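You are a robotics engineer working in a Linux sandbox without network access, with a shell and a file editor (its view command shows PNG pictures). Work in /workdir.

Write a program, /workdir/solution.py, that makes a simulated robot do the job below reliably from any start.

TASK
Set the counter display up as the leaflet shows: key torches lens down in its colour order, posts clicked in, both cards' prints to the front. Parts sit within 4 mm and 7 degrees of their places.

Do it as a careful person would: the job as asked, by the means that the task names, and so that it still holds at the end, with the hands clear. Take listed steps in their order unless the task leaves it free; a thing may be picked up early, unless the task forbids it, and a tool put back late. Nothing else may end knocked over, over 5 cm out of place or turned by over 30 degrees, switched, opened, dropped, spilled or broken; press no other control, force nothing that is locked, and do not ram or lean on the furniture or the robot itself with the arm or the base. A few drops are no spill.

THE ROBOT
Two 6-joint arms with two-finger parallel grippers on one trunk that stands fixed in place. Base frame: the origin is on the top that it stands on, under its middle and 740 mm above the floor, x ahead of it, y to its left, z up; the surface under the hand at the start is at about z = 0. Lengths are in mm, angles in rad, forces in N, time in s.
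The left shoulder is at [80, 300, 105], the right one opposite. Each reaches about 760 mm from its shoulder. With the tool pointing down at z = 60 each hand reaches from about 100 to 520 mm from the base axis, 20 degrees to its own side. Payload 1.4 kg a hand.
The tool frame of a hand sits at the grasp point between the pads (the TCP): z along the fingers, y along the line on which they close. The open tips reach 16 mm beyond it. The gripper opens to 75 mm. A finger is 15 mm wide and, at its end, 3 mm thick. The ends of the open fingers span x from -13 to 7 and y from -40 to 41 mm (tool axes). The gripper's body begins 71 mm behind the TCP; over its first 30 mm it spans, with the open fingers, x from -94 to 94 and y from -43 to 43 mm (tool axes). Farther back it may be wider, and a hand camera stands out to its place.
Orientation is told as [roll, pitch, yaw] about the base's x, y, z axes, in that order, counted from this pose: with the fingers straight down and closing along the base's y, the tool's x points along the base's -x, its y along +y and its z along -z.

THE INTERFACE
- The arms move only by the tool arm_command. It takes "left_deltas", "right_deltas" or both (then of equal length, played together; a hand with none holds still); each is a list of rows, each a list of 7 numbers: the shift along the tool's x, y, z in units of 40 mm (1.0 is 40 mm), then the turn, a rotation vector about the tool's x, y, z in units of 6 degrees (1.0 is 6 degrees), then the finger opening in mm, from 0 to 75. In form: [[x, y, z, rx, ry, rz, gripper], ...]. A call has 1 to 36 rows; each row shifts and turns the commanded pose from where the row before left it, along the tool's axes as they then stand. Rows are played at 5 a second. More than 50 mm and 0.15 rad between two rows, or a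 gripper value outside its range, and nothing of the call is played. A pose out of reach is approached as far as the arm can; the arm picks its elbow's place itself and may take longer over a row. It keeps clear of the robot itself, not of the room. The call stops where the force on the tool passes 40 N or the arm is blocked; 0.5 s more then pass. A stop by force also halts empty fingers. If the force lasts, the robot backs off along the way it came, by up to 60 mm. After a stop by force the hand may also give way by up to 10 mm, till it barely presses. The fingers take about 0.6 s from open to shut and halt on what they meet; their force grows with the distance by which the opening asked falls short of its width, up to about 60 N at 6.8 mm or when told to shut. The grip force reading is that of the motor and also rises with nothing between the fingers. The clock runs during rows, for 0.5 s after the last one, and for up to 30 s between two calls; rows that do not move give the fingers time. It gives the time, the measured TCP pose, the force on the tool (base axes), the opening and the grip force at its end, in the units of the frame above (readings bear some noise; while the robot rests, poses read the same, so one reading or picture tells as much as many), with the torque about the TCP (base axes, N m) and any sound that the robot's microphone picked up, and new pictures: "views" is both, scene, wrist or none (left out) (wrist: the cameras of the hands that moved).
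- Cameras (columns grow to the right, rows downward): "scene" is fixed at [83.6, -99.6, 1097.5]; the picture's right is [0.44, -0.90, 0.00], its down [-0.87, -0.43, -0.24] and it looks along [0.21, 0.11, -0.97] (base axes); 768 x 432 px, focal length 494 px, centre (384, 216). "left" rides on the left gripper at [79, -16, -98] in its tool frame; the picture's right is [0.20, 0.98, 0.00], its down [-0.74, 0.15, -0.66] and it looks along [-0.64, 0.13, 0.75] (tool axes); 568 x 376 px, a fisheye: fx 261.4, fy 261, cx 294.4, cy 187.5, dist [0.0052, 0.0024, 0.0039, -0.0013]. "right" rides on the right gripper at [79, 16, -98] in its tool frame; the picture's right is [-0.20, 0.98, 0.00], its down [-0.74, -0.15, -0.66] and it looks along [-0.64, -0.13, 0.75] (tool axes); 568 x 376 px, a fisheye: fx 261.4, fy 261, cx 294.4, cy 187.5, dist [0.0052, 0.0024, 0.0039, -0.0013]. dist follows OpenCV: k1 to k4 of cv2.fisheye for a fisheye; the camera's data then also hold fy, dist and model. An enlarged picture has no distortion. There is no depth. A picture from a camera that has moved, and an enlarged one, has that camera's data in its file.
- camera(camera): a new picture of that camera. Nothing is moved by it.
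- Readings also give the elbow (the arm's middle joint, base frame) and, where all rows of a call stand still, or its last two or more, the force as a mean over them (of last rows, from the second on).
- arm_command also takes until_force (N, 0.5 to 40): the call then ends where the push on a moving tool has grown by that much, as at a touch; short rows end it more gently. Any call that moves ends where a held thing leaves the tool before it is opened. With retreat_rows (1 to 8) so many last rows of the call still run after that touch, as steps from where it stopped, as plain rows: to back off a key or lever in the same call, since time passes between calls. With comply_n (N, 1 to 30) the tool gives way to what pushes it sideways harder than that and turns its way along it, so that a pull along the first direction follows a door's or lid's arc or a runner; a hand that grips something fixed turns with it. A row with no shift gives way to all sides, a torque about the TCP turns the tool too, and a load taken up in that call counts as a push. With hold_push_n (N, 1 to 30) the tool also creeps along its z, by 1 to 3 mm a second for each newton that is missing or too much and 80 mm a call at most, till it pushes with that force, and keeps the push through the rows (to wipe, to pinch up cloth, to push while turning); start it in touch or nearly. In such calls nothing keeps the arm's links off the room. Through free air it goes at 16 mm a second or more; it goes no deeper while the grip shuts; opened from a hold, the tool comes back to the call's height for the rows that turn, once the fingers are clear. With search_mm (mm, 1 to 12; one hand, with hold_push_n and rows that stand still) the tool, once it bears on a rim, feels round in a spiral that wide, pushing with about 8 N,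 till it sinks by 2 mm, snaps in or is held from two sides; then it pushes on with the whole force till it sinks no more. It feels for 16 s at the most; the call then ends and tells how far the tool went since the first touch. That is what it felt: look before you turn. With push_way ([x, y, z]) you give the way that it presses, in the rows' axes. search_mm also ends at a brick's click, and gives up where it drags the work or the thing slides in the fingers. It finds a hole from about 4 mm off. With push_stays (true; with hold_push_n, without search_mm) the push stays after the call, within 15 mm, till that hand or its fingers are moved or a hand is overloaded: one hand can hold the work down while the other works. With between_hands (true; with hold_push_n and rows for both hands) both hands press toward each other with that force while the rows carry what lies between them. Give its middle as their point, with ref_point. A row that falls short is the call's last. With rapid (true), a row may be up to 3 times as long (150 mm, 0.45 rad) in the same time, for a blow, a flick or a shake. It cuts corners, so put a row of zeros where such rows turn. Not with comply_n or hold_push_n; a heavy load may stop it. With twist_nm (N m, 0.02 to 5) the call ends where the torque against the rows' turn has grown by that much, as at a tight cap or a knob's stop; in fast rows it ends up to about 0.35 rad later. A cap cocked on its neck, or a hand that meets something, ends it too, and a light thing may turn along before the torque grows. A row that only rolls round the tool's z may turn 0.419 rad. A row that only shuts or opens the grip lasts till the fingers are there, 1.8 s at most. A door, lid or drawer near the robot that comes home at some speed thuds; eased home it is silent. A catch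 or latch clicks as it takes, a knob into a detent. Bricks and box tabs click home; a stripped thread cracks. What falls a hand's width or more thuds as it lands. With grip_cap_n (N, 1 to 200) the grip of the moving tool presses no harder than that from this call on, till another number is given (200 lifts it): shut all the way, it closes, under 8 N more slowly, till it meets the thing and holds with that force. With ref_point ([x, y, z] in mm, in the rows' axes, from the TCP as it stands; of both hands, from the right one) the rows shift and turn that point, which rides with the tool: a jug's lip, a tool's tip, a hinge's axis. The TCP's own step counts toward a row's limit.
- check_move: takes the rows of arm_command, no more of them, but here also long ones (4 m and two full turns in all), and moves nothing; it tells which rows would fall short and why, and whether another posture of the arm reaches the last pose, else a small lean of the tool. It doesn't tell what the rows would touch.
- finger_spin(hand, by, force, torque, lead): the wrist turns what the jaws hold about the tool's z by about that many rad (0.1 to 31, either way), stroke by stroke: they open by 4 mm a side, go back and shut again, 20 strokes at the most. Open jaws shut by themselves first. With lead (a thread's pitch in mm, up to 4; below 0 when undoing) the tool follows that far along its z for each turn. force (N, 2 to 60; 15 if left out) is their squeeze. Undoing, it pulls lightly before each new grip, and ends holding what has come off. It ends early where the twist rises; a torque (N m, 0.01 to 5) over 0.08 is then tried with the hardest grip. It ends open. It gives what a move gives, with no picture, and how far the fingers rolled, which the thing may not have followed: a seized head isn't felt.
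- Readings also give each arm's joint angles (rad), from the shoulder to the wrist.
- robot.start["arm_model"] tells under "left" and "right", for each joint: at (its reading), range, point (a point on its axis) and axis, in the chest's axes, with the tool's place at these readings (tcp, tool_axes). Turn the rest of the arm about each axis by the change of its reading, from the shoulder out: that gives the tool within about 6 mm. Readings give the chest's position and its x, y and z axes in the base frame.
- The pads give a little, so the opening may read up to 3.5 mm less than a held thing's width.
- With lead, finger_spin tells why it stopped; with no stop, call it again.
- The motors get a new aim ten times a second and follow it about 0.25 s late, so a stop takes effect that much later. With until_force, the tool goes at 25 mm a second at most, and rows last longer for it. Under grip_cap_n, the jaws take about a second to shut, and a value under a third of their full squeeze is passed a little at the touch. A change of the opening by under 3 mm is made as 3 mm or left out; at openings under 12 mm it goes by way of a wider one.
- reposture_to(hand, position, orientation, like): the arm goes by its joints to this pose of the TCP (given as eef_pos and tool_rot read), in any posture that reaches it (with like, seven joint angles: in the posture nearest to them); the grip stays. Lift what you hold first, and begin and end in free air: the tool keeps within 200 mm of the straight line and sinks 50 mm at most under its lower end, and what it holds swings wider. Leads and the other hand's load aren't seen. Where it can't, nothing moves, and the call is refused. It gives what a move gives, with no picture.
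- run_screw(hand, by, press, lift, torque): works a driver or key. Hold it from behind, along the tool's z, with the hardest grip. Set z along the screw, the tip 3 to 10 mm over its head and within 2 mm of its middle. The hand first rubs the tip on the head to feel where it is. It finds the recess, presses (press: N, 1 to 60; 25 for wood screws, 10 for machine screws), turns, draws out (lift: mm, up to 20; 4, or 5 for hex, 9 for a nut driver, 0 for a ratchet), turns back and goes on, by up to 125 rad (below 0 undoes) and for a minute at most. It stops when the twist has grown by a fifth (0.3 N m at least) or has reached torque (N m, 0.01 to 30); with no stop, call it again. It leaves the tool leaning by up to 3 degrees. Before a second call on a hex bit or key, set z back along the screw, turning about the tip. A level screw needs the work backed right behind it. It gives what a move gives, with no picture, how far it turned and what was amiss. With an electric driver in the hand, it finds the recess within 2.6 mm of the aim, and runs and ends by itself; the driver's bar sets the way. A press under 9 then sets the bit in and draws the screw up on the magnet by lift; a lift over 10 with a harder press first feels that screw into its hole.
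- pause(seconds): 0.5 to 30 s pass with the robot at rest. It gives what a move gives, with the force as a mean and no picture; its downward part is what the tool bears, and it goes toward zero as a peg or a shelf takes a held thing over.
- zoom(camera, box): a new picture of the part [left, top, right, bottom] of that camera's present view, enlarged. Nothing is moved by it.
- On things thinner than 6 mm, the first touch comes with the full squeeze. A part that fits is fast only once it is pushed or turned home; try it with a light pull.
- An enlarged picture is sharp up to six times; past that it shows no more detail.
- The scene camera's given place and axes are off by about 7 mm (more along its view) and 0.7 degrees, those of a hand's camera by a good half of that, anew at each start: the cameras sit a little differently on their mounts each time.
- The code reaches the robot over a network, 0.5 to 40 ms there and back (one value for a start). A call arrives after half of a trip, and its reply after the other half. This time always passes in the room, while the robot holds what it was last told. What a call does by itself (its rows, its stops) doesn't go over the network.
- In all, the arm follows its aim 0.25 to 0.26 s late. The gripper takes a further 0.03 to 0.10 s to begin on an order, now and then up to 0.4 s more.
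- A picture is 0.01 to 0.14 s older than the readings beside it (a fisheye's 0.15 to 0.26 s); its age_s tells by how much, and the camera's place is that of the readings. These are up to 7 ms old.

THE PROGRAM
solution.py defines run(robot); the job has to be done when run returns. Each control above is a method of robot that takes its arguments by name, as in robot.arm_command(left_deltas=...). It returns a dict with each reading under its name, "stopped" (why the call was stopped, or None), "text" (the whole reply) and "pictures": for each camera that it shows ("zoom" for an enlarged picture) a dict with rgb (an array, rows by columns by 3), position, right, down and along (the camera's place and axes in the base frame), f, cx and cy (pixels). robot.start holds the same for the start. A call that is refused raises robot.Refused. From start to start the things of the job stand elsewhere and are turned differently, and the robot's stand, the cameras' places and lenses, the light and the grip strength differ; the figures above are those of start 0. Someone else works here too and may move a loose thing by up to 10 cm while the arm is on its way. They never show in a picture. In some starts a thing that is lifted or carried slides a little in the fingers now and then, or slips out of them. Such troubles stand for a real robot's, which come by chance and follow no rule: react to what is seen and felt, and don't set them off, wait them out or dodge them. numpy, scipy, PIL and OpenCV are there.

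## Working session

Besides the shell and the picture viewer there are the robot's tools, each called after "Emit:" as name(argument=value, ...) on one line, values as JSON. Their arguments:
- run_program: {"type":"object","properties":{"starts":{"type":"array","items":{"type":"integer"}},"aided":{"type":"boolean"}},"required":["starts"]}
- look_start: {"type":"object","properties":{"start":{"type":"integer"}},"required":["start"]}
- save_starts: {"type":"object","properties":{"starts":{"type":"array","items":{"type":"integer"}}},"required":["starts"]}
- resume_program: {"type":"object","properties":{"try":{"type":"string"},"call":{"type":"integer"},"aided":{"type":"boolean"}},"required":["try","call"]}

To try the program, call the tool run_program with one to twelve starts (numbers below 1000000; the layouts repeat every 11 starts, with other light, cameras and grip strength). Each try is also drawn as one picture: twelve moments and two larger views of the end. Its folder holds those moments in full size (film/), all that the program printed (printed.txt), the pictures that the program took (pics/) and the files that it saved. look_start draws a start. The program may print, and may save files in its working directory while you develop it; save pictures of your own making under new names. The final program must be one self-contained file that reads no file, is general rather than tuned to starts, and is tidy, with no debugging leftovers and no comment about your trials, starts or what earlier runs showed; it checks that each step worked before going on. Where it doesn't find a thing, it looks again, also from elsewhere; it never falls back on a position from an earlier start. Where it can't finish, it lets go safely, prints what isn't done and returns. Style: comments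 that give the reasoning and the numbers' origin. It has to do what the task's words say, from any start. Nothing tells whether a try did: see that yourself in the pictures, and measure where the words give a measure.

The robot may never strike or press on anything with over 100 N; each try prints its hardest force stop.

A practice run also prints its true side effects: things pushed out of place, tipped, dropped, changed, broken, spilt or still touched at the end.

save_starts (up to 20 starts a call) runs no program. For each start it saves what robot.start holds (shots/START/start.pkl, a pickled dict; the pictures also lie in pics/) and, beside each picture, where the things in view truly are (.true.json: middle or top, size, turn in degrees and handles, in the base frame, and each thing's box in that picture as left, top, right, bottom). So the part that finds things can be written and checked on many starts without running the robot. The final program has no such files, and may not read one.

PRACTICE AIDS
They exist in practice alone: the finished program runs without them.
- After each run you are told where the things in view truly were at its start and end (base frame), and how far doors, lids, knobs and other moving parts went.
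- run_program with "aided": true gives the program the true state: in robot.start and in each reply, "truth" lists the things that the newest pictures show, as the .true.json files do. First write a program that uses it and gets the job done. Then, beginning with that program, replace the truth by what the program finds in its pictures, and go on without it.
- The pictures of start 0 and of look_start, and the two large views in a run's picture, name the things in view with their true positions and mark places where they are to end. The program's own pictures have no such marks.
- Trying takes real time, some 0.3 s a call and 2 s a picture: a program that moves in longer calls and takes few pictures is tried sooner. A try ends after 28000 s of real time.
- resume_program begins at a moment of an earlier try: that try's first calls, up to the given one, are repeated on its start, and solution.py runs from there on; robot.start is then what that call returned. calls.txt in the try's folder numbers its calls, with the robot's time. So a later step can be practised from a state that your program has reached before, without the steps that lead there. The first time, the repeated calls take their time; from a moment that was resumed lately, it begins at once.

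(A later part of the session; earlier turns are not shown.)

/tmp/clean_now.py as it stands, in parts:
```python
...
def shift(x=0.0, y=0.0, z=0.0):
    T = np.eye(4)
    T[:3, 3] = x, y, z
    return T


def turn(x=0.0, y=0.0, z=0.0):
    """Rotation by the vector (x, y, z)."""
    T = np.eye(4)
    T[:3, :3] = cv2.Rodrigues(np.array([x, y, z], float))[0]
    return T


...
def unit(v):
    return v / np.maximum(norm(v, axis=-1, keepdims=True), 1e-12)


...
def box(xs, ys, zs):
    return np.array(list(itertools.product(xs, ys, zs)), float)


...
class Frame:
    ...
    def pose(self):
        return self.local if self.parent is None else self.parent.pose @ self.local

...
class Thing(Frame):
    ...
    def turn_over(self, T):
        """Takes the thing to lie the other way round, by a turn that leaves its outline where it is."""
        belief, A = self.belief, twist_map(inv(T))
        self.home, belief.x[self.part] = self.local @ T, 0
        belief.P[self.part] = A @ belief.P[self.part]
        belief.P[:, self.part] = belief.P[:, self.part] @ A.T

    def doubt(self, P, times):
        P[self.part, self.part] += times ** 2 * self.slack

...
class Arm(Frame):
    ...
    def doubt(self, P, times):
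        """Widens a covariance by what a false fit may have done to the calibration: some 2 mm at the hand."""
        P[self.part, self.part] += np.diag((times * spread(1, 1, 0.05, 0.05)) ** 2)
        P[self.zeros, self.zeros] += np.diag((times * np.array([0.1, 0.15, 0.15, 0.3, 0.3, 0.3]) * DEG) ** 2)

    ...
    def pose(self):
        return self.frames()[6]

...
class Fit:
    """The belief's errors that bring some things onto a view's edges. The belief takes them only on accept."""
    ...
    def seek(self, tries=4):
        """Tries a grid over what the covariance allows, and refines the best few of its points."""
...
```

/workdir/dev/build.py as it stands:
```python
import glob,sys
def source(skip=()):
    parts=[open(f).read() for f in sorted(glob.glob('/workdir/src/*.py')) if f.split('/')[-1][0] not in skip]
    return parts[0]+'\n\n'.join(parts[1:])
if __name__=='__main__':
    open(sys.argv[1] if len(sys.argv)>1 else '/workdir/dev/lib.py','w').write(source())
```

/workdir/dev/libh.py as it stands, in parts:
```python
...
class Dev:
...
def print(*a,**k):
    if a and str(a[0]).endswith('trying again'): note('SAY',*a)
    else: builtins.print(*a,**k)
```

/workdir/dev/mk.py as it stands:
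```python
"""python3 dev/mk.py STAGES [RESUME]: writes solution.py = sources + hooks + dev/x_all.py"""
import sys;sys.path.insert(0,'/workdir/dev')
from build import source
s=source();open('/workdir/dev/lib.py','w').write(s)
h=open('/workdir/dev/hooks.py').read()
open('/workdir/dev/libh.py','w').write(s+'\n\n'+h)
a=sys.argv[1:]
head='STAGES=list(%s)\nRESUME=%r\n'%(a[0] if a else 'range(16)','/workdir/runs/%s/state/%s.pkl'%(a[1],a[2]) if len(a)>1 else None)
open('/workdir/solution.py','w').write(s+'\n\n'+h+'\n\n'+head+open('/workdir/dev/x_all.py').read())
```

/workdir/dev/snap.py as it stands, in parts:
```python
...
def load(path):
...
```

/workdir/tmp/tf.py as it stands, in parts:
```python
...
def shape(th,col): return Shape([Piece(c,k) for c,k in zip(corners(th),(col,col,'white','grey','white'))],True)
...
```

```bash
cd /workdir && cat src/h_cell.py
```

```text
# ----------------------------------------------------------------------------
# The work place: what stands where, and looking at it
# ----------------------------------------------------------------------------
# Each picture of a hand's camera seems to be taken from a slightly different place, since no shape is exact.
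# With that in the belief, a picture tells mainly how the things in it lie to each other.
PICTURE_ERROR = spread(0.5, 0.7, 0.1, 0.1)


class Cell:
    def __init__(self, robot):
        self.robot, self.belief, self.random = robot, Belief(), np.random.default_rng(0)
        self.hands = {side: Hand(self, side, robot.start) for side in ("left", "right")}
        self.left, self.right = self.hands.values()
        self.lenses = robot.start["pictures"]
        self.scene_camera = Frame(self.belief, camera_in(self.lenses["scene"]), spread(7, 12, 0.7, 0.7))
        for side, hand in self.hands.items():
            hand.camera = Frame(self.belief, inv(hand.aim) @ camera_in(self.lenses[side]), spread(4, 4, 0.5, 0.5), hand)
        for hand in self.hands.values():
            hand.lens = Frame(self.belief, np.eye(4), PICTURE_ERROR, hand.camera)
        self.things, self.lost, self.mirages, self.origins, self.tints = [], {}, [], {}, {}
        self.snapped = self.stirred = False
        # The room's side wall can be as near as 180 mm to the right arm, but the hand starts clear of it.
        self.side_wall, self.far_left = min(-440, self.right.pose[1, 3] - 120), None

    def add(self, kind):
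        self.things.append(Thing(self.belief, kind))
        return self.things[-1]

    def call(self, control, **arguments):
        try:
            reply = getattr(self.robot, control)(**arguments)
        except self.robot.Refused as refusal:
            raise Trouble(f"{control} was refused: {refusal}") from refusal
        for hand in self.hands.values():
            if control != "zoom":
                hand.take(reply)
        self.stirred = control == "arm_command"
        self.snapped |= any("heard" in line and ("snap" in line or "click" in line) for line in reply.get("text", "").splitlines())
        return reply

    def other(self, hand):
        return self.left if hand is self.right else self.right

    def free_hands(self):
        return [hand for hand in self.hands.values() if hand.held is None]

    def group(self, thing):
        """The thing, and all that stands on it."""
        return [thing] + [other for other in self.things if other is not thing and other.found and other.rides_on(thing)]

    def lose(self, thing):
        """Till the thing is found again, the hands keep over all places within 100 mm of where it was."""
        points = np.vstack([apply(member.pose, member.shape.box) for member in self.group(thing)])
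        reach, top = norm(points[:, :2] - thing.centre[:2], axis=1).max() + 100, np.ptp(points[:, 2])
        self.lost[thing] = (shift(*thing.centre[:2], top / 2), np.array([reach, reach, top / 2, reach]))
        for member in self.group(thing):
            member.doubt(self.belief.P, 1)
        thing.put(thing.pose, NUDGED, NUDGED)
        thing.found = False

    def fixed_blocks(self):
        """The pole between the arms with its foot and head, the arms' feet, and the walls (the back one 680 mm off or more)."""
        blocks = [block((-60, 38), (-40, 40), (0, 1000), 40), block((-66, 66), (-66, 66), (0, 50), 66),
                  block((-300, 60), (-110, 110), (430, 1000)), block((680, 900), (-1500, 1500), (0, 1500)),
                  block((-500, 900), (self.side_wall - 200, self.side_wall), (0, 1500))]
        for hand in self.hands.values():
            blocks += placed(hand.local, [block((-38, 38), (-102, 102), (0, 8)), block((-40, 40), (-40, 40), (0, 70), 40)])
        if self.far_left is None:
            # Till they are found, the rack's posts and the leaflet may stand anywhere in these two zones.
            return blocks + [block((300, 700), (-900, 1200), (0, 165)), block((500, 700), (-900, 1200), (0, 290))]
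        # Beyond the job's things lies other work: low parts, and a leaflet of its own behind them.
        return blocks + [block((100, 700), (self.far_left, 1500), (0, 60)), block((460, 700), (self.far_left, 1500), (0, 290))]

    def thing_blocks(self, without=()):
        return [b for thing in self.things if thing.known and not any(thing.rides_on(w) for w in without)
                for b in thing.blocks()] + [zone for thing, zone in self.lost.items() if not thing.found]

    def obstacles(self, hand, transit=False, more=()):
        """All that a hand may meet. On its way it keeps over the height of a lying part, which may have moved."""
        return Obstacles(self.fixed_blocks() + self.thing_blocks([hand]) + self.other(hand).blocks() + list(more), 35 if transit else 0)

    def bodies(self):
        return [thing for thing in self.things if thing.known] + self.left.bodies() + self.right.bodies() + [Fixture(POLE_SHAPE, np.eye(4))]

    def view(self, hand, points):
        """An enlarged picture of these points from a hand's camera, or with None from the scene camera."""
        camera, name = (hand.camera, hand.side) if hand else (self.scene_camera, "scene")
        lens, c = self.lenses[name], apply(inv(camera.pose), points)
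        size = np.array(lens["rgb"].shape[1::-1])
        off_axis = np.arctan2(norm(c[:, :2], axis=1), c[:, 2])
        # The fisheye's radius is its angle to within 1 %. Beyond 50 degrees a flat picture is stretched too much.
        radius = np.minimum(off_axis, 50 * DEG) if hand else np.tan(np.minimum(off_axis, 60 * DEG))
        uv = unit(c[:, :2]) * radius[:, None] * lens["f"] + [lens["cx"], lens["cy"]]
        low, high = uv.min(0).clip(0, size), uv.max(0).clip(0, size)
        half = np.maximum((high - low) / 2 + 6, 32)
        middle = (low + high) / 2
        corners = np.r_[(middle - half).clip(0, size - 40), (middle + half).clip(40, size)]
        # A picture is up to 0.26 s old, and the arm ends its move as much later than its last row.
        if self.stirred:
            time.sleep(0.4)
        picture = self.call("zoom", camera=name, box=[int(v) for v in corners])["pictures"]["zoom"]
        if hand:
            # The picture tells where the camera was read, and so where the arm had crept to by then.
            hand.read(camera_in(picture) @ inv(camera.home))
            self.belief.fade(hand.lens.part, 0.0, np.diag(PICTURE_ERROR ** 2))
        return View(picture, hand.lens if hand else camera, self.bodies(), self.tints.get(name, 0.0))

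    def close_view(self, hand, things, margin=12):
        points = np.vstack([apply(thing.pose, thing.shape.box) for thing in things])
        return self.view(hand, (points[:, None] + margin * np.vstack([np.eye(3), -np.eye(3)])).reshape(-1, 3))

    def wide_view(self, hand, points=None):
        """A view of much of the table, from which the camera's colour cast is learnt."""
        view = self.view(hand, apply(hand.camera.pose, box((-1, 1), (-1, 1), [0.8])) if points is None else points)
        tint = tint_of(view)
        if tint is not None:
            view.tint = self.tints[hand.side if hand else "scene"] = tint
        return view

    def calibrate(self, hand):
        """Finds how the camera truly sits on the hand, from the hand's own fingers."""
        reading = pose_in(self.call("pause", seconds=0.5), hand.side)
        picture = self.call("zoom", camera=hand.side, box=[150, 100, 430, 376])["pictures"]["zoom"]
        hand.camera.home = inv(reading) @ camera_in(picture)
        view = View(picture, hand.camera, hand.bodies())
        fit = Fit(view, view.scene[:2], self.belief.P).seek()
        if fit.match > GOOD_MATCH:
            fit.accept()
        return fit.match > GOOD_MATCH

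    def follow(self, view, things, least=0.0):
        """Corrects the belief about a thing, and others that stand on it, by a view. Tells whether they are there,
        for which their edges and half their colours may have to come to some least share."""
        first, fits = things[0], []
        # The arm that holds it, or else the one that looks, may be off too, unless this view has just shown it true.
        arms = [hand for hand in self.hands.values() if first.rides_on(hand) != view.camera.rides_on(hand)
                and (first.rides_on(hand) or not view.anchored)]
        # It is sought ever farther off; a farther place has to fit clearly better.
        for slack, enough in ((0, 0.86), (1, 0.8), (3, 0)):
            P = self.belief.P.copy()
            for frame in arms + things:
                frame.doubt(P, slack)
            fit = Fit(view, things, P).seek(4 if slack else 2)
            fits.append((fit.worth - 0.05 * len(fits), fit))
            if fit.worth > enough - 0.1 * first.shape.smooth:
                break
        fit = max(fits, key=lambda fit: fit[0])[1]
        # A step that is taken to lie one cup along from where it is still meets two thirds of its edges.
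        if first.kind in STEPS and fit.match < 0.86:
            along, pitch = np.arange(len(fit.x)) == first.part.start, CUPS[1] - CUPS[0]
            rivals = [Fit(view, things, fit.P + np.diag(along * pitch ** 2)) for _ in range(2)]
            for rival, by in zip(rivals, (pitch, -pitch)):
                rival.refine(fit.x + along * by, (4, 2.5, 1.5, 0.8))
            fit = max([fit] + rivals, key=lambda rival: rival.match + 0.08 * (rival is fit))
        # A smooth thing has only its outline, for part of which other edges may pass, so its colour has to show too.
        if fit.match < GOOD_MATCH or fit.surprise > 40 or (first.shape.smooth and fit.match < 0.85 and colour_match(fit) < 0.25):
            return False
        if least and fit.match + colour_match(fit) / 2 < least:
            return False
        fit.accept()
        view.anchored = True
        return True

    def viewpoints(self, hand, points, weights, distances, favour, avoid):
        """Free postures that show many of the points, the best first, each with its worth."""
        n, random = 8000, self.random
        along = unit(random.normal(size=(n, 3)) - 0.8 * Z)
        eyes = points[random.choice(len(points), n, p=weights / weights.sum())] - along * random.uniform(*distances, (n, 1))
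        cameras = from_axes(unit(np.cross(along, random.normal(size=(n, 3)))), along, eyes)
        # The fingers fill the picture's lower part, so the camera aims 10 degrees beyond the points.
        cameras = cameras @ turn(x=-10 * DEG)
        q = hand.posture(cameras @ inv(hand.camera.local))
        keep = leeway(q) > 0.08
        q, cameras, along = q[keep], cameras[keep], along[keep]
        seen = apply(inv(cameras), points)
        inside = (np.abs(seen[..., :2]).max(2) < 0.6 * seen[..., 2]) & (norm(seen, axis=2) < 1.5 * distances[1])
        liking = (1 - 0.08 * norm(q - hand.q, axis=1)) * (1 if favour is None else favour(along))
        best, obstacles = [], self.obstacles(hand, True, avoid)
        for some in np.array_split(np.argsort(-(inside @ weights) * liking), 8):
            if len(some) and len(best) < 25:
                best += list(some[hand.clearance(q[some], obstacles, hand.opening, load=hand.load()) > 25])
        scene = [thing for thing in self.things if thing.known and not thing.rides_on(hand)] + self.other(hand).bodies()
        scene.append(Fixture(POLE_SHAPE, np.eye(4)))
        result = []
        for k in best[:25]:
            tool = cameras[k] @ inv(hand.camera.local)
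            eye = Eye(Fixture(None, cameras[k]), 300, 0)
            own = [Fixture(body.shape, tool @ body.local) for body in hand.bodies()[:3]]
            shows = inside[k] & (eye.cast(eye.pixels(points), scene + own)[0] > seen[k, :, 2] - 30)
            result.append((shows @ weights * liking[k], q[k]))
        return sorted(result, key=lambda r: -r[0])

    def move_to_see(self, hands, points, weights, distances, favour=None, avoid=()):
        """Takes one of the hands to where its camera shows the points, and returns it; favour rates the ways of looking."""
        options = [(*option, hand) for hand in hands for option in self.viewpoints(hand, points, weights, distances, favour, avoid)[:3]]
        for worth, q, hand in sorted(options, key=lambda option: -option[0]):
            if worth > 0:
                try:
                    hand.travel(q)
                    return hand
                except NoWay:
                    continue
        raise NoWay("no free place to look from")

    def in_sight(self, hand, thing):
        """The share of the thing that a hand's camera, or the scene camera, should have before it, unhidden."""
        eye, points = Eye(hand.camera if hand else self.scene_camera, 300, 0), apply(thing.pose, thing.kind.points)
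        seen = apply(inv(eye.camera.pose), points)
        depth = eye.cast(eye.pixels(points), [body for body in self.bodies() if body not in self.group(thing)])[0]
        return np.mean((np.abs(seen[:, :2]).max(1) < 0.8 * seen[:, 2]) & (depth > seen[:, 2] - 15))

    def unlikely(self, thing, spot):
        """Whether a spot is far from where the thing fell, among the other work, or where it has proved not to be."""
        if thing.fell and norm(spot - self.lost[thing][0][:3, 3]) > 300:
            return True
        # The job's parts lie up to 360 mm to the left of their leaflet, and may be moved by 100 mm.
        if any(other.kind is LEAFLET and other.known and spot[1] > other.centre[1] + 500 for other in self.things):
            return True
        return any(kind is thing.kind and norm(spot - mirage) < 50 for kind, mirage in self.mirages)

    def discover(self, hand, view, things, attempt):
        """Seeks in a wide view those of the things that are not known, and looks closer at the likeliest spots.
        In later attempts it asks for less. Returns the kinds and spots that remain in doubt."""
        pixels, doubtful = pixel_grid((0, 0), view.size - 1, 2), []
        missing = {thing.kind: thing for thing in things if not thing.known}
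        colours = new_colours(view, pixels, (), any(thing.fell for thing in missing.values()))
        spots = [(*resting_poses(view, self.group(thing), spot)[0][:2], kind)
                 for kind, thing in missing.items() for spot in blobs(view, thing, colours, pixels)[:8]]
        # The leaflet and the rack come first, since their prints resemble the parts; else the best match gets a spot.
        for score, pose, kind in sorted(spots, key=lambda spot: -spot[0] - (spot[2] in (LEAFLET, RACK))):
            thing = next((thing for thing in things if thing.kind is kind and not thing.known), None)
            spot = apply(pose, kind.sketch.centre)
            if thing is None or score < (0.05 if thing.fell else 0.25 if attempt < 4 else 0.12):
                continue
            if attempt < 9 and self.unlikely(thing, spot):
                continue
            # What is known explains a spot, and so does the foot of the leaflet's stand.
            known = [other for other in self.things if other.known]
            if view.cast(view.pixels([spot]), known)[1][0] >= 0 and not thing.fell or any(
                    other.kind is LEAFLET and room(kind, pose[None], other.blocks())[0] < -20 for other in known):
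                continue
            there = [Fixture(member.kind.sketch, pose @ inv(thing.pose) @ member.pose) for member in self.group(thing)]
            rivals = [other for other in things if not other.known and (other is thing or {kind, other.kind} == set(STEPS))]
            # From high above one step passes for the other, or for one that is upside down, so a hand has to look.
            # So it has where the scene camera keeps seeing a thing's colours but not its shape.
            if hand is None and kind in STEPS and (thing.fell or len(rivals) > 1) or recognise(
                    self.close_view(hand, there, 25), [self.group(other) for other in rivals], spot,
                    (thing.fell or kind.shape.smooth) * (BEYOND_CHANCE - attempt / 100)) or hand is None and attempt > 11 and not thing.known:
                doubtful.append((kind, spot))
        return doubtful

    def take_bearings(self, hand, most):
        """Calibrates an arm on the largest few known things that its camera has in sight."""
        loose = [thing for thing in self.things if thing.known and thing.parent is None and thing.kind is not LEAFLET
                 and self.in_sight(hand, thing) > 0.5]
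        for thing in sorted(loose, key=lambda thing: -norm(thing.shape.box[-1]) / norm(thing.centre - hand.camera.pose[:3, 3]))[:most]:
            group = self.group(thing)
            self.follow(self.close_view(hand, group, 30), group)

    def uncover(self, points, weights):
        """Turns the free arms so that they hide as little as they can of the points from the scene camera."""
        eye = self.scene_camera.pose[:3, 3]
        for hand in self.free_hands():
            q = np.array([hand.q] + [(swing, lean, *hand.rest[2:]) for swing in np.arange(-1.2, 1.3, 0.3) for lean in (-0.65, -0.3, 0)])
            frames = hand.frames_at(q)
            centres = np.concatenate([hand.link_centres(frames), apply(frames[6], hand.OUTLIERS)], 1)
            hidden = (norm(np.cross(centres[:, :, None] - eye, unit(points - eye)), axis=3) < 80).any(1) @ weights
            hidden[1:] += 0.02 * weights.sum() + np.where(hand.clearance(q[1:], self.obstacles(hand, True), hand.opening) > 25, 0, np.inf)
            if hidden.argmin():
                hand.travel(q[hidden.argmin()])

    def oversight(self, hand, view, points):
        """The chance that a thing at each of these points on the table would have been missed in a view."""
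        pixels = view.pixels(points)
        owner = view.cast(pixels, view.scene)[1]
        chance = np.array([0.9 if body not in self.things else 0.35 if body.kind is LEAFLET else 0.15 for body in view.scene] + [0.35])[owner]
        chance[(owner < 0) & (colours_at(view, pixels[None])[0] == NAMES.index("table"))] = 0.15
        if hand:
            chance = np.maximum(chance, np.clip(norm(points - view.camera.pose[:3, 3], axis=1) / 300 - 1.5, 0, 1))
        return np.where(view.holds(pixels, 30), chance, 1)

    def search(self, things, hands_first=False):
        """Finds things by the scene camera and the free hands' cameras in turn, each time looking where none has yet."""
        points = box(np.arange(20, 640, 40), np.arange(TABLE_TOP[0, 1] + 70, self.far_left or 720, 40), [10])

        def around(spot, radius):
            return np.exp(-(norm(points - spot, axis=1) / radius) ** 2)

        reach = np.min([norm(points - hand.local[:3, 3], axis=1) for hand in self.hands.values()], 0)
        weights, hints, followed = np.where((reach > 80) & (reach < 620), 0.01, 0.001), [], []
        weights += sum(around(self.lost[thing][0][:3, 3], 110) for thing in things if thing in self.lost)
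        for attempt in range(2 * hands_first, 27):
            missing = [thing for thing in things if not thing.known]
            if not missing:
                return
            if attempt == 11 and any(thing.kind in STEPS for thing in missing):
                # It may have been taken for the other step.
                for step in [thing for thing in self.things if thing.kind in STEPS and thing.known and thing.parent is None]:
                    self.lose(step)
            known = [thing.centre for thing in self.things if thing.known]
            hints = [(kind, spot) for kind, spot in hints if any(thing.kind is kind for thing in missing)
                     and all(norm(spot - centre) > 40 for centre in known) and sum(norm(spot - other) < 60 for other in followed) < 2]
            # The job's things lie near each other.
            likely = weights * (0.2 + np.max([0 * weights] + [around(centre, 250) for centre in known], 0))
            try:
                if attempt % 3 == 0 or attempt == 1:
                    self.uncover(points, likely)
                    hand, zones = None, [box((0, 620), (y - 300, y + 300), (0, 100)) for y in (-400, 50, 500)]
                else:
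                    if hints:
                        followed.append(hints.pop(0)[1])
                        likely = around(followed[-1], 80)
                    hand, zones = self.move_to_see(self.free_hands(), points, likely, (260, 480)), [None]
                    self.take_bearings(hand, 2)
            except NoWay:
                weights = np.sqrt(weights * weights.max())
                continue
            missed = 1
            for zone in zones:
                view = self.wide_view(hand, zone)
                hints += self.discover(hand, view, missing, attempt)
                missed = np.minimum(missed, self.oversight(hand, view, points))
            # A thing is made out best where all of it shows, so a point's worst neighbour counts too.
            weights *= np.sqrt(missed * [missed[norm(points - point, axis=1) < 60].max() for point in points])
            if self.far_left is None:
                # The job's things stand clear of the side wall, the rack by 310 mm or more.
                self.side_wall = min([self.side_wall] + [thing.centre[1] - (310 if thing.kind is RACK else 180) for thing in things if thing.known])
        missing = [thing for thing in things if not thing.known]
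        for thing in missing:
            # What was known once and can't be found as it lay may have been knocked over.
            thing.fell = thing in self.lost
        if missing:
            raise Trouble("not found: " + ", ".join(thing.name for thing in missing))
```

View /workdir/dev/v.png

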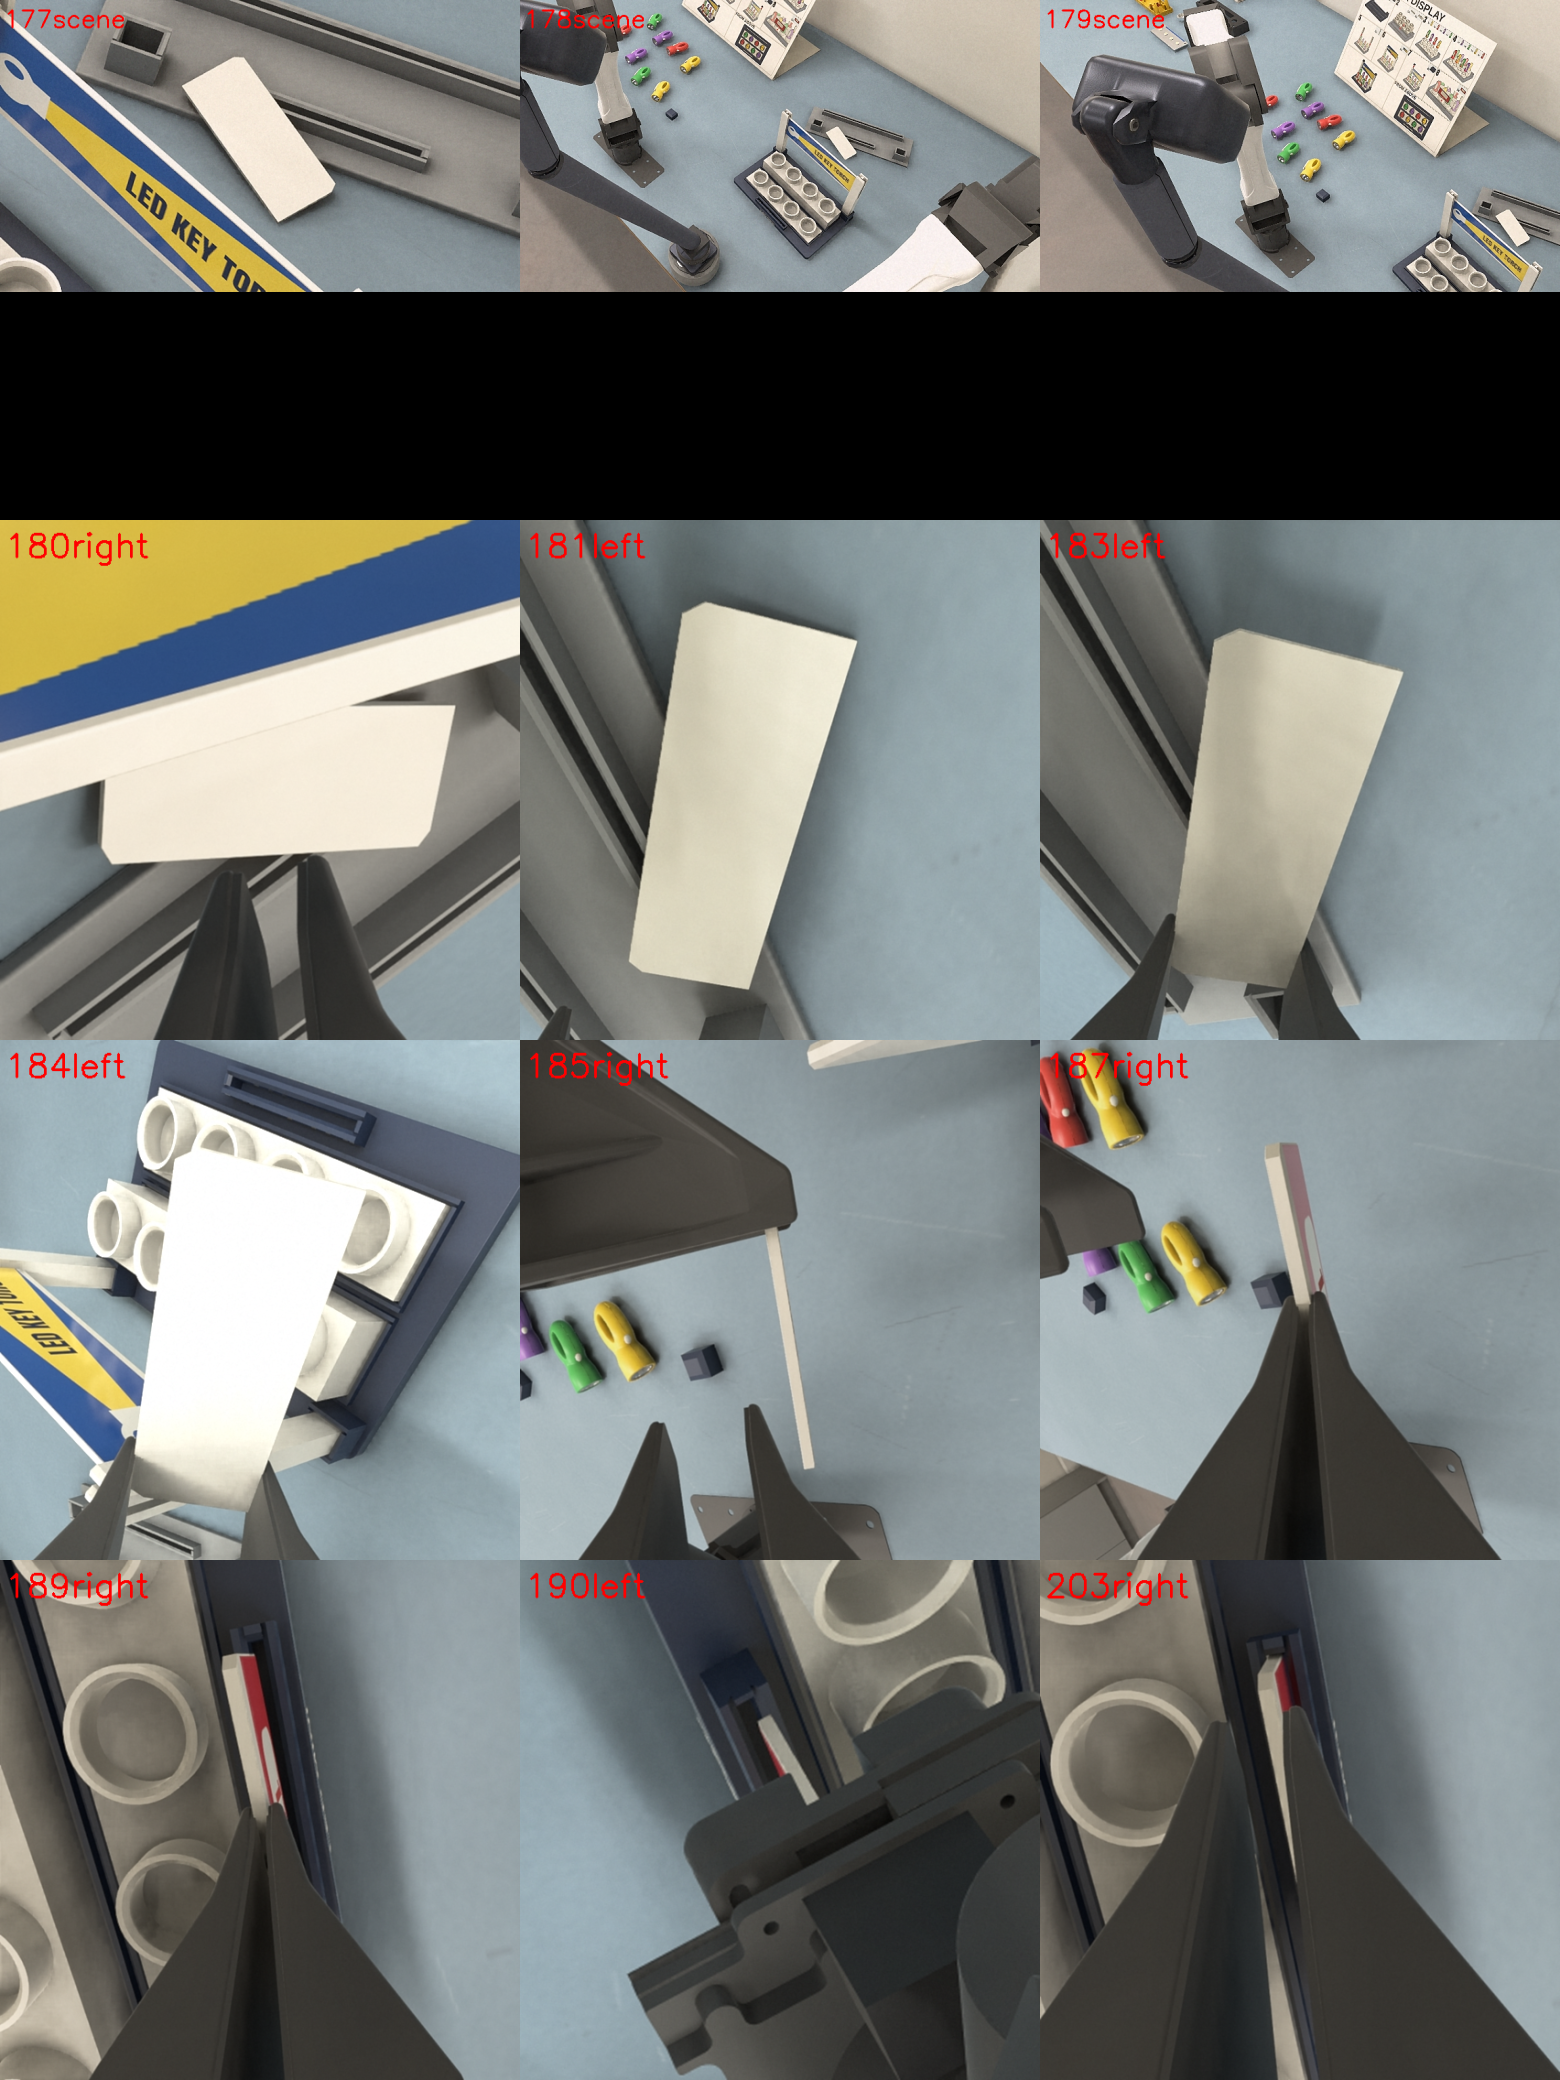

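```bash
cd /workdir && cat dev/snap.py && cat src/f_find.py
```

```text
"""load a snapshot of the belief with its picture"""
import sys,os,re,pickle;sys.path.insert(0,'/workdir/dev')
import libh as L
from libh import *
from fake import Fake
def kinds(): 
    K={}
    for v in list(vars(L).values())+list(L.TORCHES.values()):
        if isinstance(v,L.Kind): K[v.name]=v
    return K
def load(path):
    d=pickle.load(open(path,'rb'));run=os.path.dirname(os.path.dirname(os.path.abspath(path)))
    f=run+'/start.pkl'
    if not os.path.exists(f): f='/workdir/shots/%s/start.pkl'%run.split('start')[-1]
    r=Fake(f,L);c=Cell(r);K=kinds();Dev.cell=c;Dev.truth=d['truth']
    for name,found,home,slack,parent in d['things']:
        t=c.add(K[name]);t.found,t.home,t.slack=found,home,slack
    for t,(*_,parent) in zip(c.things,d['things']): t.parent=c.hands[parent] if isinstance(parent,str) else None if parent is None else c.things[parent]
    if len(d['x'])<len(c.belief.x):
        keep=np.r_[0:c.left.lens.part.start,c.right.lens.part.stop:len(c.belief.x)];x=c.belief.x.copy();P=c.belief.P.copy();x[keep]=d['x'];P[np.ix_(keep,keep)]=d['P'];d['x'],d['P']=x,P
    c.belief.x,c.belief.P=d['x'],d['P'];c.scene_camera.home=d['scene'];c.side_wall=d['wall'];c.far_left=d.get('far_left');c.tints=d.get('tints',{})
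    for k,(q,lev,op,cam,aim,held) in d['hands'].items():
        h=c.hands[k];h.q,h.levers,h.opening,h.camera.home,h.aim=q,lev,op,cam,aim;h.held=None if held is None else c.things[held]
        r.T[k]=h.reading(q);r.g[k]=op
    pic=dict(d['picture'],rgb=cv2.imdecode(d['png'],1));Dev.picture=pic;Dev.cam=d['cam']
    return c,View(pic,c.scene_camera if d['cam']=='scene' else c.hands[d['cam']].lens,c.bodies(),c.tints.get(d['cam'],0.))
def true_pose(name,k=0):
    t=[t for t in Dev.truth if t['name']==name][k];return shift(*t['centre'][:2],t['foot_top_z'][0])@turn(z=t['yaw']*DEG)
# ----------------------------------------------------------------------------
# Finding things by their colours
# ----------------------------------------------------------------------------
def likeness():
    """How well a colour that is seen (column) bears out the one expected (row); the last is "hidden"."""
    table = np.pad(2 * np.eye(len(NAMES), dtype=np.float32) - 1, (0, 1))
    for a, b, worth in (("white", "grey", 0.9), ("navy", "black", 0.5), ("navy", "blue", 0.3), ("grey", "black", -0.3)):
        table[NAMES.index(a), NAMES.index(b)] = table[NAMES.index(b), NAMES.index(a)] = worth
    # Purple in the shade reads as navy, and a gloss on any colour as white or as the table's.
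    table[NAMES.index("purple"), NAMES.index("navy")] = 0.3
    table[[NAMES.index(name) for name in TORCH_COLOURS], NAMES.index("white")] = 0
    # "print" stands for a busy drawing, which may show any colour but the table's.
    table[NAMES.index("print"), 1:-1] = 0.6
    table[NAMES.index("print"), [NAMES.index("navy"), NAMES.index("black")]] = 0
    return table


LIKENESS, HIDDEN = likeness(), len(NAMES)
# Where the job's things may lie: between the table's edge and the back wall, and within the arms' reach.
TABLE_TOP = np.array([(-50, -750), (670, 800)])
STEPS = (LOW_STEP, TALL_STEP)
PLAIN = (RACK, BASE, *STEPS)
# The leaflet's drawing is not known exactly enough to calibrate a camera by it; so it counts as good to 2 or 3 mm.
LEAFLET_TRUST = 0.002
# Among the many poses of a fallen thing, one may by chance get up to 1.05 for its edges and half its colours.
# So may a torch, which has only its outline, on some other thing of its colour.
BEYOND_CHANCE = 1.15


def on_table_top(points):
    return ((points[..., :2] > TABLE_TOP[0]) & (points[..., :2] < TABLE_TOP[1])).all(-1)


def pixel_grid(low, high, step):
    return np.stack(np.meshgrid(*[np.arange(a, b + 0.01, step) for a, b in zip(low, high)]), -1)


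def tint_of(view):
    """The camera's colour cast, from the bare table: the bluer half of what is not dark where it should lie."""
    pixels = pixel_grid((2, 2), view.size - 3, 6).reshape(-1, 2)
    x, y, _ = view.on_level(pixels, 0).T
    bare = (view.cast(pixels, view.scene)[1] < 0) & (x > 0) & (x < 520) & (y > -450) & (y < 800)
    if bare.sum() < 400:
        return None
    seen = view.sample(pixels[None, bare])[0]
    seen = seen[seen.mean(1) > np.percentile(seen.mean(1), 85) - 0.6]
    seen = seen[np.argsort(seen @ (-2, 1, 1))][len(seen) // 2:]
    return np.median(seen, 0) - LOG_COLOURS[0]


def colours_at(view, pixels):
    """The nearest of the known colours; light and shade change the brightness, so that counts little."""
    seen = view.sample(pixels)[..., None, :]
    off = seen - view.tint - LOG_COLOURS[:NAMES.index("print")]
    # An overexposed channel may be any amount brighter than it reads.
    off = np.where(seen > np.log(250 + 12), off.max(-1, keepdims=True), off)
    brightness = off.mean(-1, keepdims=True)
    return (((off - brightness) ** 2).sum(-1) + 0.1 * brightness[..., 0] ** 2).argmin(-1)


def new_colours(view, pixels, without, fallen):
    """The colours on a grid of pixels, but for those that show the robot or other known things. If a fallen thing
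    is sought, a colour that does not belong on one of the plain low parts is kept too."""
    others = [body for body in view.scene if body not in without]
    _, owner, _, shown = view.cast(pixels.reshape(-1, 2), others)
    owner, shown, seen = owner.reshape(pixels.shape[:2]), shown.reshape(pixels.shape[:2]), colours_at(view, pixels)
    plain = np.isin(owner, [k for k, body in enumerate(others) if fallen and isinstance(body, Thing) and body.kind in PLAIN])
    hidden = plain & (LIKENESS[shown, seen] > -0.5) | ndimage.binary_dilation(~plain & (owner >= 0)) | ~view.holds(pixels)
    return np.where(hidden, HIDDEN, seen)


def blobs(view, thing, colours, pixels):
    """Spots on the table where a patch of the thing's colours has about its size; of a fallen one less may show."""
    kind = thing.kind
    sizes = np.sort(np.ptp(kind.sketch.box, axis=0))
    height = apply(kind.rests[0], kind.sketch.centre)[2]
    spots = []
    # White may run into the leaflet or the wall, so a print is also sought by itself, and a low thing only over the table.
    over_table = on_table_top(view.on_level(pixels, height)) | (kind is LEAFLET)
    for signs in {tuple(kind.signs), tuple(name for name in kind.signs if name not in ("white", "grey"))} - {()}:
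        mask = np.isin(colours, [NAMES.index(name) for name in signs]) & over_table
        least = 0.04 if len(signs) < len(kind.signs) else 0.06 if thing.fell else 0.12
        labels, count = ndimage.label(ndimage.binary_closing(ndimage.uniform_filter(mask * 1.0, 3) > 0.4, iterations=2))
        for k in range(1, count + 1):
            members = pixels[labels == k]
            spot = view.on_level(members.mean(0), height)
            depth = apply(inv(view.camera.pose), spot)[2]
            area = len(members) * ((pixels[0, 1, 0] - pixels[0, 0, 0]) * depth / view.f) ** 2
            if least < area / (sizes[1] * sizes[2]) < 3.5 and on_table_top(spot):
                spots.append((area, spot))
    return [spot for _, spot in sorted(spots, key=lambda s: -s[0])]


def resting_poses(view, group, spot):
    """Lays the group's rough shape over the colours round a spot, in every rest and turn.
    Returns (score, pose, oddness, whether it is a slant), the best first."""
    kind, to_first = group[0].kind, inv(group[0].pose)
    rests, oddness = kind.rests, kind.oddness
    if group[0].fell:
        rests, oddness = rests + kind.slants, [0.0] * len(rests) + [0.05] * len(kind.slants)
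    parts = [(thing.kind.sketch, to_first @ thing.pose) for thing in group]
    radius = norm(np.vstack([apply(T, shape.box) for shape, T in parts]) - kind.sketch.centre, axis=1).max()
    middle, signs = view.pixels(spot), [NAMES.index(name) for name in kind.signs]
    step = radius * view.f / apply(inv(view.camera.pose), spot)[2] / 18
    seen = new_colours(view, pixel_grid(middle - 31 * step, middle + 31 * step, step), group, group[0].fell)
    window = pixel_grid(middle - 21 * step, middle + 21 * step, step)
    found = {}

    def lay(k, yaw):
        centre = apply(rests[k], kind.sketch.centre)
        at = view.on_level(middle, centre[2])
        pose = on_table(*at[:2], yaw * DEG) @ shift(*-centre[:2]) @ rests[k]
        shown = view.cast(window.reshape(-1, 2), [Fixture(shape, pose @ T) for shape, T in parts])[3].reshape(window.shape[:2])
        if np.isin(shown, signs).sum() >= 10:
            # The thing's colours earn where they show, and its own colour costs just outside its outline.
            layers = [(LIKENESS[c][seen], shown == c) for c in np.unique(shown) if c]
            layers.append((-0.7 * np.isin(seen, signs), ndimage.binary_dilation(shown > 0, iterations=2) & (shown == 0)))
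            score = sum(cv2.matchTemplate(np.float32(worth), np.float32(where), cv2.TM_CCORR) for worth, where in layers)
            places = view.on_level(pixel_grid(middle - 10 * step, middle + 10 * step, step).reshape(-1, 2), centre[2])
            score = np.where(on_table_top(places), score.ravel() / ((shown > 0).sum() + 5), -1)
            found[k, yaw] = (score.max() - oddness[k], moved(pose, places[score.argmax()] - at), oddness[k], k >= len(kind.rests))

    for k in range(len(rests)):
        for yaw in np.arange(*(kind.yaws if k or len(kind.twins) == 1 else (0, 180)), 20):
            lay(k, yaw)
    # A long shape fits badly a few degrees off, so the best turns are tried more finely.
    for finer, count in ((10, 4), (5, 3)):
        for (k, yaw), by in itertools.product(sorted(found, key=lambda key: -found[key][0])[:count], (finer, -finer)):
            if (k, yaw + by) not in found:
                lay(k, yaw + by)
    return sorted([*found.values(), (-1.0, shift(*spot), 0.0, False)], key=lambda f: -f[0])


def colour_match(fit):
    """How well the colours agree where a fit has its things, from -1 to 1; less if most of them is hidden."""
    view, group = fit.view, fit.things
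    fit.belief.x = fit.x.copy()
    sketches = [Fixture(thing.kind.sketch, thing.pose) for thing in group]
    uv = view.pixels(np.vstack([apply(sketch.pose, sketch.shape.box) for sketch in sketches]))
    step = np.ptp(uv, axis=0).max() / 50
    pixels = pixel_grid(uv.min(0) - 4 * step, uv.max(0) + 4 * step, step)
    shown = view.cast(pixels.reshape(-1, 2), sketches)[3].reshape(pixels.shape[:2])
    others = [body for body in view.scene if body not in group]
    foremost = view.cast(pixels.reshape(-1, 2), sketches + others)[1].reshape(shown.shape)
    seen = np.where(ndimage.binary_dilation(foremost >= len(group)) | ~view.holds(pixels), HIDDEN, colours_at(view, pixels))
    fit.belief.x = fit.start.copy()
    spilt = np.isin(seen, [NAMES.index(name) for name in group[0].kind.signs]) & ndimage.binary_dilation(shown > 0, iterations=3)
    spilt &= ~ndimage.binary_dilation(shown > 0)
    inside = (shown > 0) & (seen != HIDDEN)
    return (LIKENESS[shown, seen][inside].sum() - 0.7 * spilt.sum()) / max(inside.sum(), 0.7 * (shown > 0).sum(), 1)


def propped(view, kind, pose, slope, reach):
    """Where a thing that seems to lie on the table in this pose would lie on the known things within some share
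    of its reach: as low as it can get by tipping up to that slope."""
    centre, rise, (low, high) = apply(pose, kind.shape.centre), 0.0, kind.shape.box[[0, -1]]
    arms = apply(pose, box(*[np.linspace(a, b, 2 + int((b - a) / 7)) for a, b in zip(low, high)])) - centre
    above = Eye(Fixture(None, shift(*centre[:2], 5000) @ turn(x=np.pi)), 5000, 0)
    for _ in range(2):
        at = view.on_level(view.pixels(centre), centre[2] + rise)
        tops = 5000 - above.cast(above.pixels(at + reach * arms), [body for body in view.scene if isinstance(body, Thing)])[0]
        # Nothing stays on top of a post.
        needed = np.where(tops < 110, np.maximum(tops, 0), 0) - np.maximum(centre[2] + arms[:, 2], 0)
        rise, along_x, along_y = linprog((1, 0, 0), -np.c_[np.ones(len(arms)), arms[:, :2]], -needed, bounds=[(0, None)] + 2 * [(-slope, slope)]).x
    return shift(*view.on_level(view.pixels(centre), centre[2] + rise)) @ turn(np.arctan(along_y), -np.arctan(along_x)) @ shift(*-centre) @ pose


def suppose(thing, pose, askew):
    """Lets the belief hold that a thing lies somewhere about this pose."""
    slack = ASKEW if askew else spread(8, 6, 1, 3) if thing.kind is LEAFLET else NUDGED
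    thing.put(pose, spread(100, 10, 15, 30) if askew else spread(100, 0.02, 0.02, 30), slack)


def trials_at(view, group, spot):
    """Fits a group in its likeliest few poses round a spot: (rank, edges met, colours met, errors, pose, askew, group)."""
    thing, belief, trials, tried = group[0], group[0].belief, [], []
    poses = resting_poses(view, group, spot)
    for score, flat, oddness, slant in poses:
        alike = [apart(flat @ twin, other)[1] < 28 * DEG for other in tried for twin in thing.kind.twins]
        if score < max(0.1 - 0.07 * thing.fell, poses[0][0] - 0.2) or any(alike) or len(tried) == 4 + 2 * thing.fell:
            continue
        tried.append(flat)
        starts = [(slant, flat)]
        # What a fallen thing seems to lie beside, it may as well lie on with its very end.
        for reach in (0.9, 1.25) * thing.fell:
            raised = propped(view, thing.kind, flat, 0 if slant else 0.4, reach)
            if all(apart(pose, raised)[0] > 2 for _, pose in starts):
                starts.append((True, raised))
        for askew, pose in starts:
            # The edges are sought close to where the colours are, but that tells nothing yet of the camera's place.
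            suppose(thing, pose, askew)
            near, across = np.zeros_like(belief.P), 2.5 + np.ptp(thing.kind.sketch.box) / 70
            ray = unit(thing.centre - view.camera.pose[:3, 3])
            about = from_axes(unit(np.cross(ray, view.camera.pose[:3, 0])), ray, thing.centre) if askew else None
            near[thing.part, thing.part] = thing.covariance(spread(across, 10, 7, 5) if askew else spread(across, 5, 1.5, 5), about)
            fit = Fit(view, group, belief.P.copy())
            worth = fit.refine(Fit(view, group, near).seek(3).x, (2.5, 1.5, 0.8)) - oddness / 2 - 0.05 * askew
            # Nothing reaches into the table. An upturned step has only its outline, which an upright one meets too.
            worth -= 0.04 * max(0, -apply(thing.home @ from_vector(fit.x[thing.part]), thing.shape.corners)[:, 2].min() - 4)
            worth -= 0.1 * (thing.kind in STEPS and flat[2, 2] < -0.9)
            colours = colour_match(fit)
            trials.append((worth + 0.3 * colours + 0.5 * score, worth, colours, fit.x, pose, askew, group))
    thing.found = False
    return trials


def recognise(view, groups, spot, least):
    """Settles in a close view whether one of the groups lies near the spot. The belief takes it if the share of its
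    edges met and half that of its colours come to the least. Tells whether the spot is still in doubt."""
    trials = [trial for group in groups for trial in trials_at(view, group, spot)]
    _, edges, colours, *best = max(trials, key=lambda trial: trial[0], default=(0, 0, 0))
    # In a clear view the right thing meets 0.65 of its edges or more, a drawing up to 0.55. A gloss may take its colours.
    if edges > 0.62 and colours > (0.1 if edges > 0.8 else 0.3) and edges + colours / 2 > least:
        x, pose, askew, group = best
        suppose(group[0], pose, askew)
        fit = Fit(view, group, group[0].belief.P)
        fit.refine(x, (0.8,))
        fit.accept(LEAFLET_TRUST if group[0].kind is LEAFLET else 1)
        return False
    return edges > 0.55 and colours > 0.15


def colour_order(view, leaflet):
    """The torches' colours in the leaflet's panel, back row first and from the left; None if it can't be read."""
    belief, P = leaflet.belief, leaflet.belief.P.copy()
    leaflet.doubt(P, 1)
    fit = Fit(view, [leaflet], P).seek()
    if fit.match < 0.5:
        return None
    ring = np.array([level(a) for a in range(0, 360, 20)])[:, (0, 2, 1)] @ LEAFLET_LEAN[:3, :3].T
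    points = LEAFLET_DISCS[:, None] + np.vstack([2.5 * ring, 4.5 * ring])
    belief.x = fit.x
    seen = colours_at(view, view.pixels(apply(leaflet.pose, points)))
    fit.accept(LEAFLET_TRUST)
    shares = np.array([(seen == NAMES.index(name)).mean(1) for name in TORCH_COLOURS])
    order = [TORCH_COLOURS[k] for k in shares.argmax(0)]
    return order if shares.max(0).min() > 0.25 and sorted(order) == sorted(2 * TORCH_COLOURS) else None
```

```bash
cd /workdir && python3 dev/mk.py >/dev/null; cat > tmp/te.py <<'E'
import sys;sys.path.insert(0,'/workdir/dev')
from snap import *
def test(run,k,name):
    c,view=load('runs/%s/snap/%03d.pkl'%(run,k))
    thing=[t for t in c.things if t.name==name][0]
    flip=shift(z=thing.shape.box[-1,2])@turn(y=np.pi);m=[]
    for _ in range(2):
        P=c.belief.P.copy()
        for f in (thing,c.left,c.right): f.doubt(P,1)
        fit=Fit(view,[thing],P).seek();m.append(round(fit.match,3));thing.turn_over(flip)
    sight=unit(thing.centre-view.camera.pose[:3,3])@thing.pose[:3,:3]
    print(run,k,Dev.cam,m,sight.round(2))
for k in (180,181,182,183,184,185,187,189,190,192): test('047_start2011',k,'price card')
E
python3 tmp/te.py 2>&1 | grep -v "^\[" ; grep -l "header card has left\|price card has left" runs/04[0-7]*/log.txt runs/03*/log.txt 2>/dev/null | tr '\n' ' '
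```

```text
047_start2011 180 right [np.float64(0.825), np.float64(0.95)] [ 0.4  -0.85  0.33]
047_start2011 181 left [np.float64(0.894), np.float64(0.986)] [ 0.26 -0.95 -0.15]
047_start2011 182 left [np.float64(0.886), np.float64(0.986)] [ 0.34 -0.93 -0.13]
047_start2011 183 left [np.float64(0.806), np.float64(0.894)] [ 0.44 -0.89 -0.13]
047_start2011 184 left [np.float64(0.904), np.float64(0.946)] [ 0.45 -0.89 -0.13]
047_start2011 185 right [np.float64(0.915), np.float64(0.814)] [-0.11  0.   -0.99]
047_start2011 187 right [np.float64(0.718), np.float64(0.809)] [-0.23  0.12 -0.96]
047_start2011 189 right [np.float64(0.812), np.float64(0.961)] [-0.24  0.13 -0.96]
047_start2011 190 left [np.float64(0.722), np.float64(0.73)] [ 0.87  0.05 -0.5 ]
047_start2011 192 left [np.float64(0.638), np.float64(0.602)] [ 0.86  0.05 -0.51]
runs/041_start22/log.txt runs/041_start23/log.txt runs/041_start26/log.txt runs/041_start28/log.txt runs/041_start32/log.txt runs/047_start2002/log.txt runs/047_start2003/log.txt runs/047_start2005/log.txt runs/047_start2008/log.txt runs/047_start2009/log.txt runs/047_start2011/log.txt runs/047_start2012/log.txt runs/030_start50/log.txt runs/031_start55/log.txt runs/031_start56/log.txt runs/031_start61/log.txt runs/031_start62/log.txt runs/032_start64/log.txt runs/032_start65/log.txt runs/032_start66/log.txt runs/032_start67/log.txt runs/032_start68/log.txt runs/032_start69/log.txt runs/032_start70/log.txt runs/032_start72/log.txt runs/032_start73/log.txt runs/032_start74/log.txt runs/033_start75/log.txt runs/033_start76/log.txt runs/033_start77/log.txt runs/033_start78/log.txt runs/033_start80/log.txt runs/033_start81/log.txt runs/033_start82/log.txt runs/033_start83/log.txt runs/033_start85/log.txt 
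```

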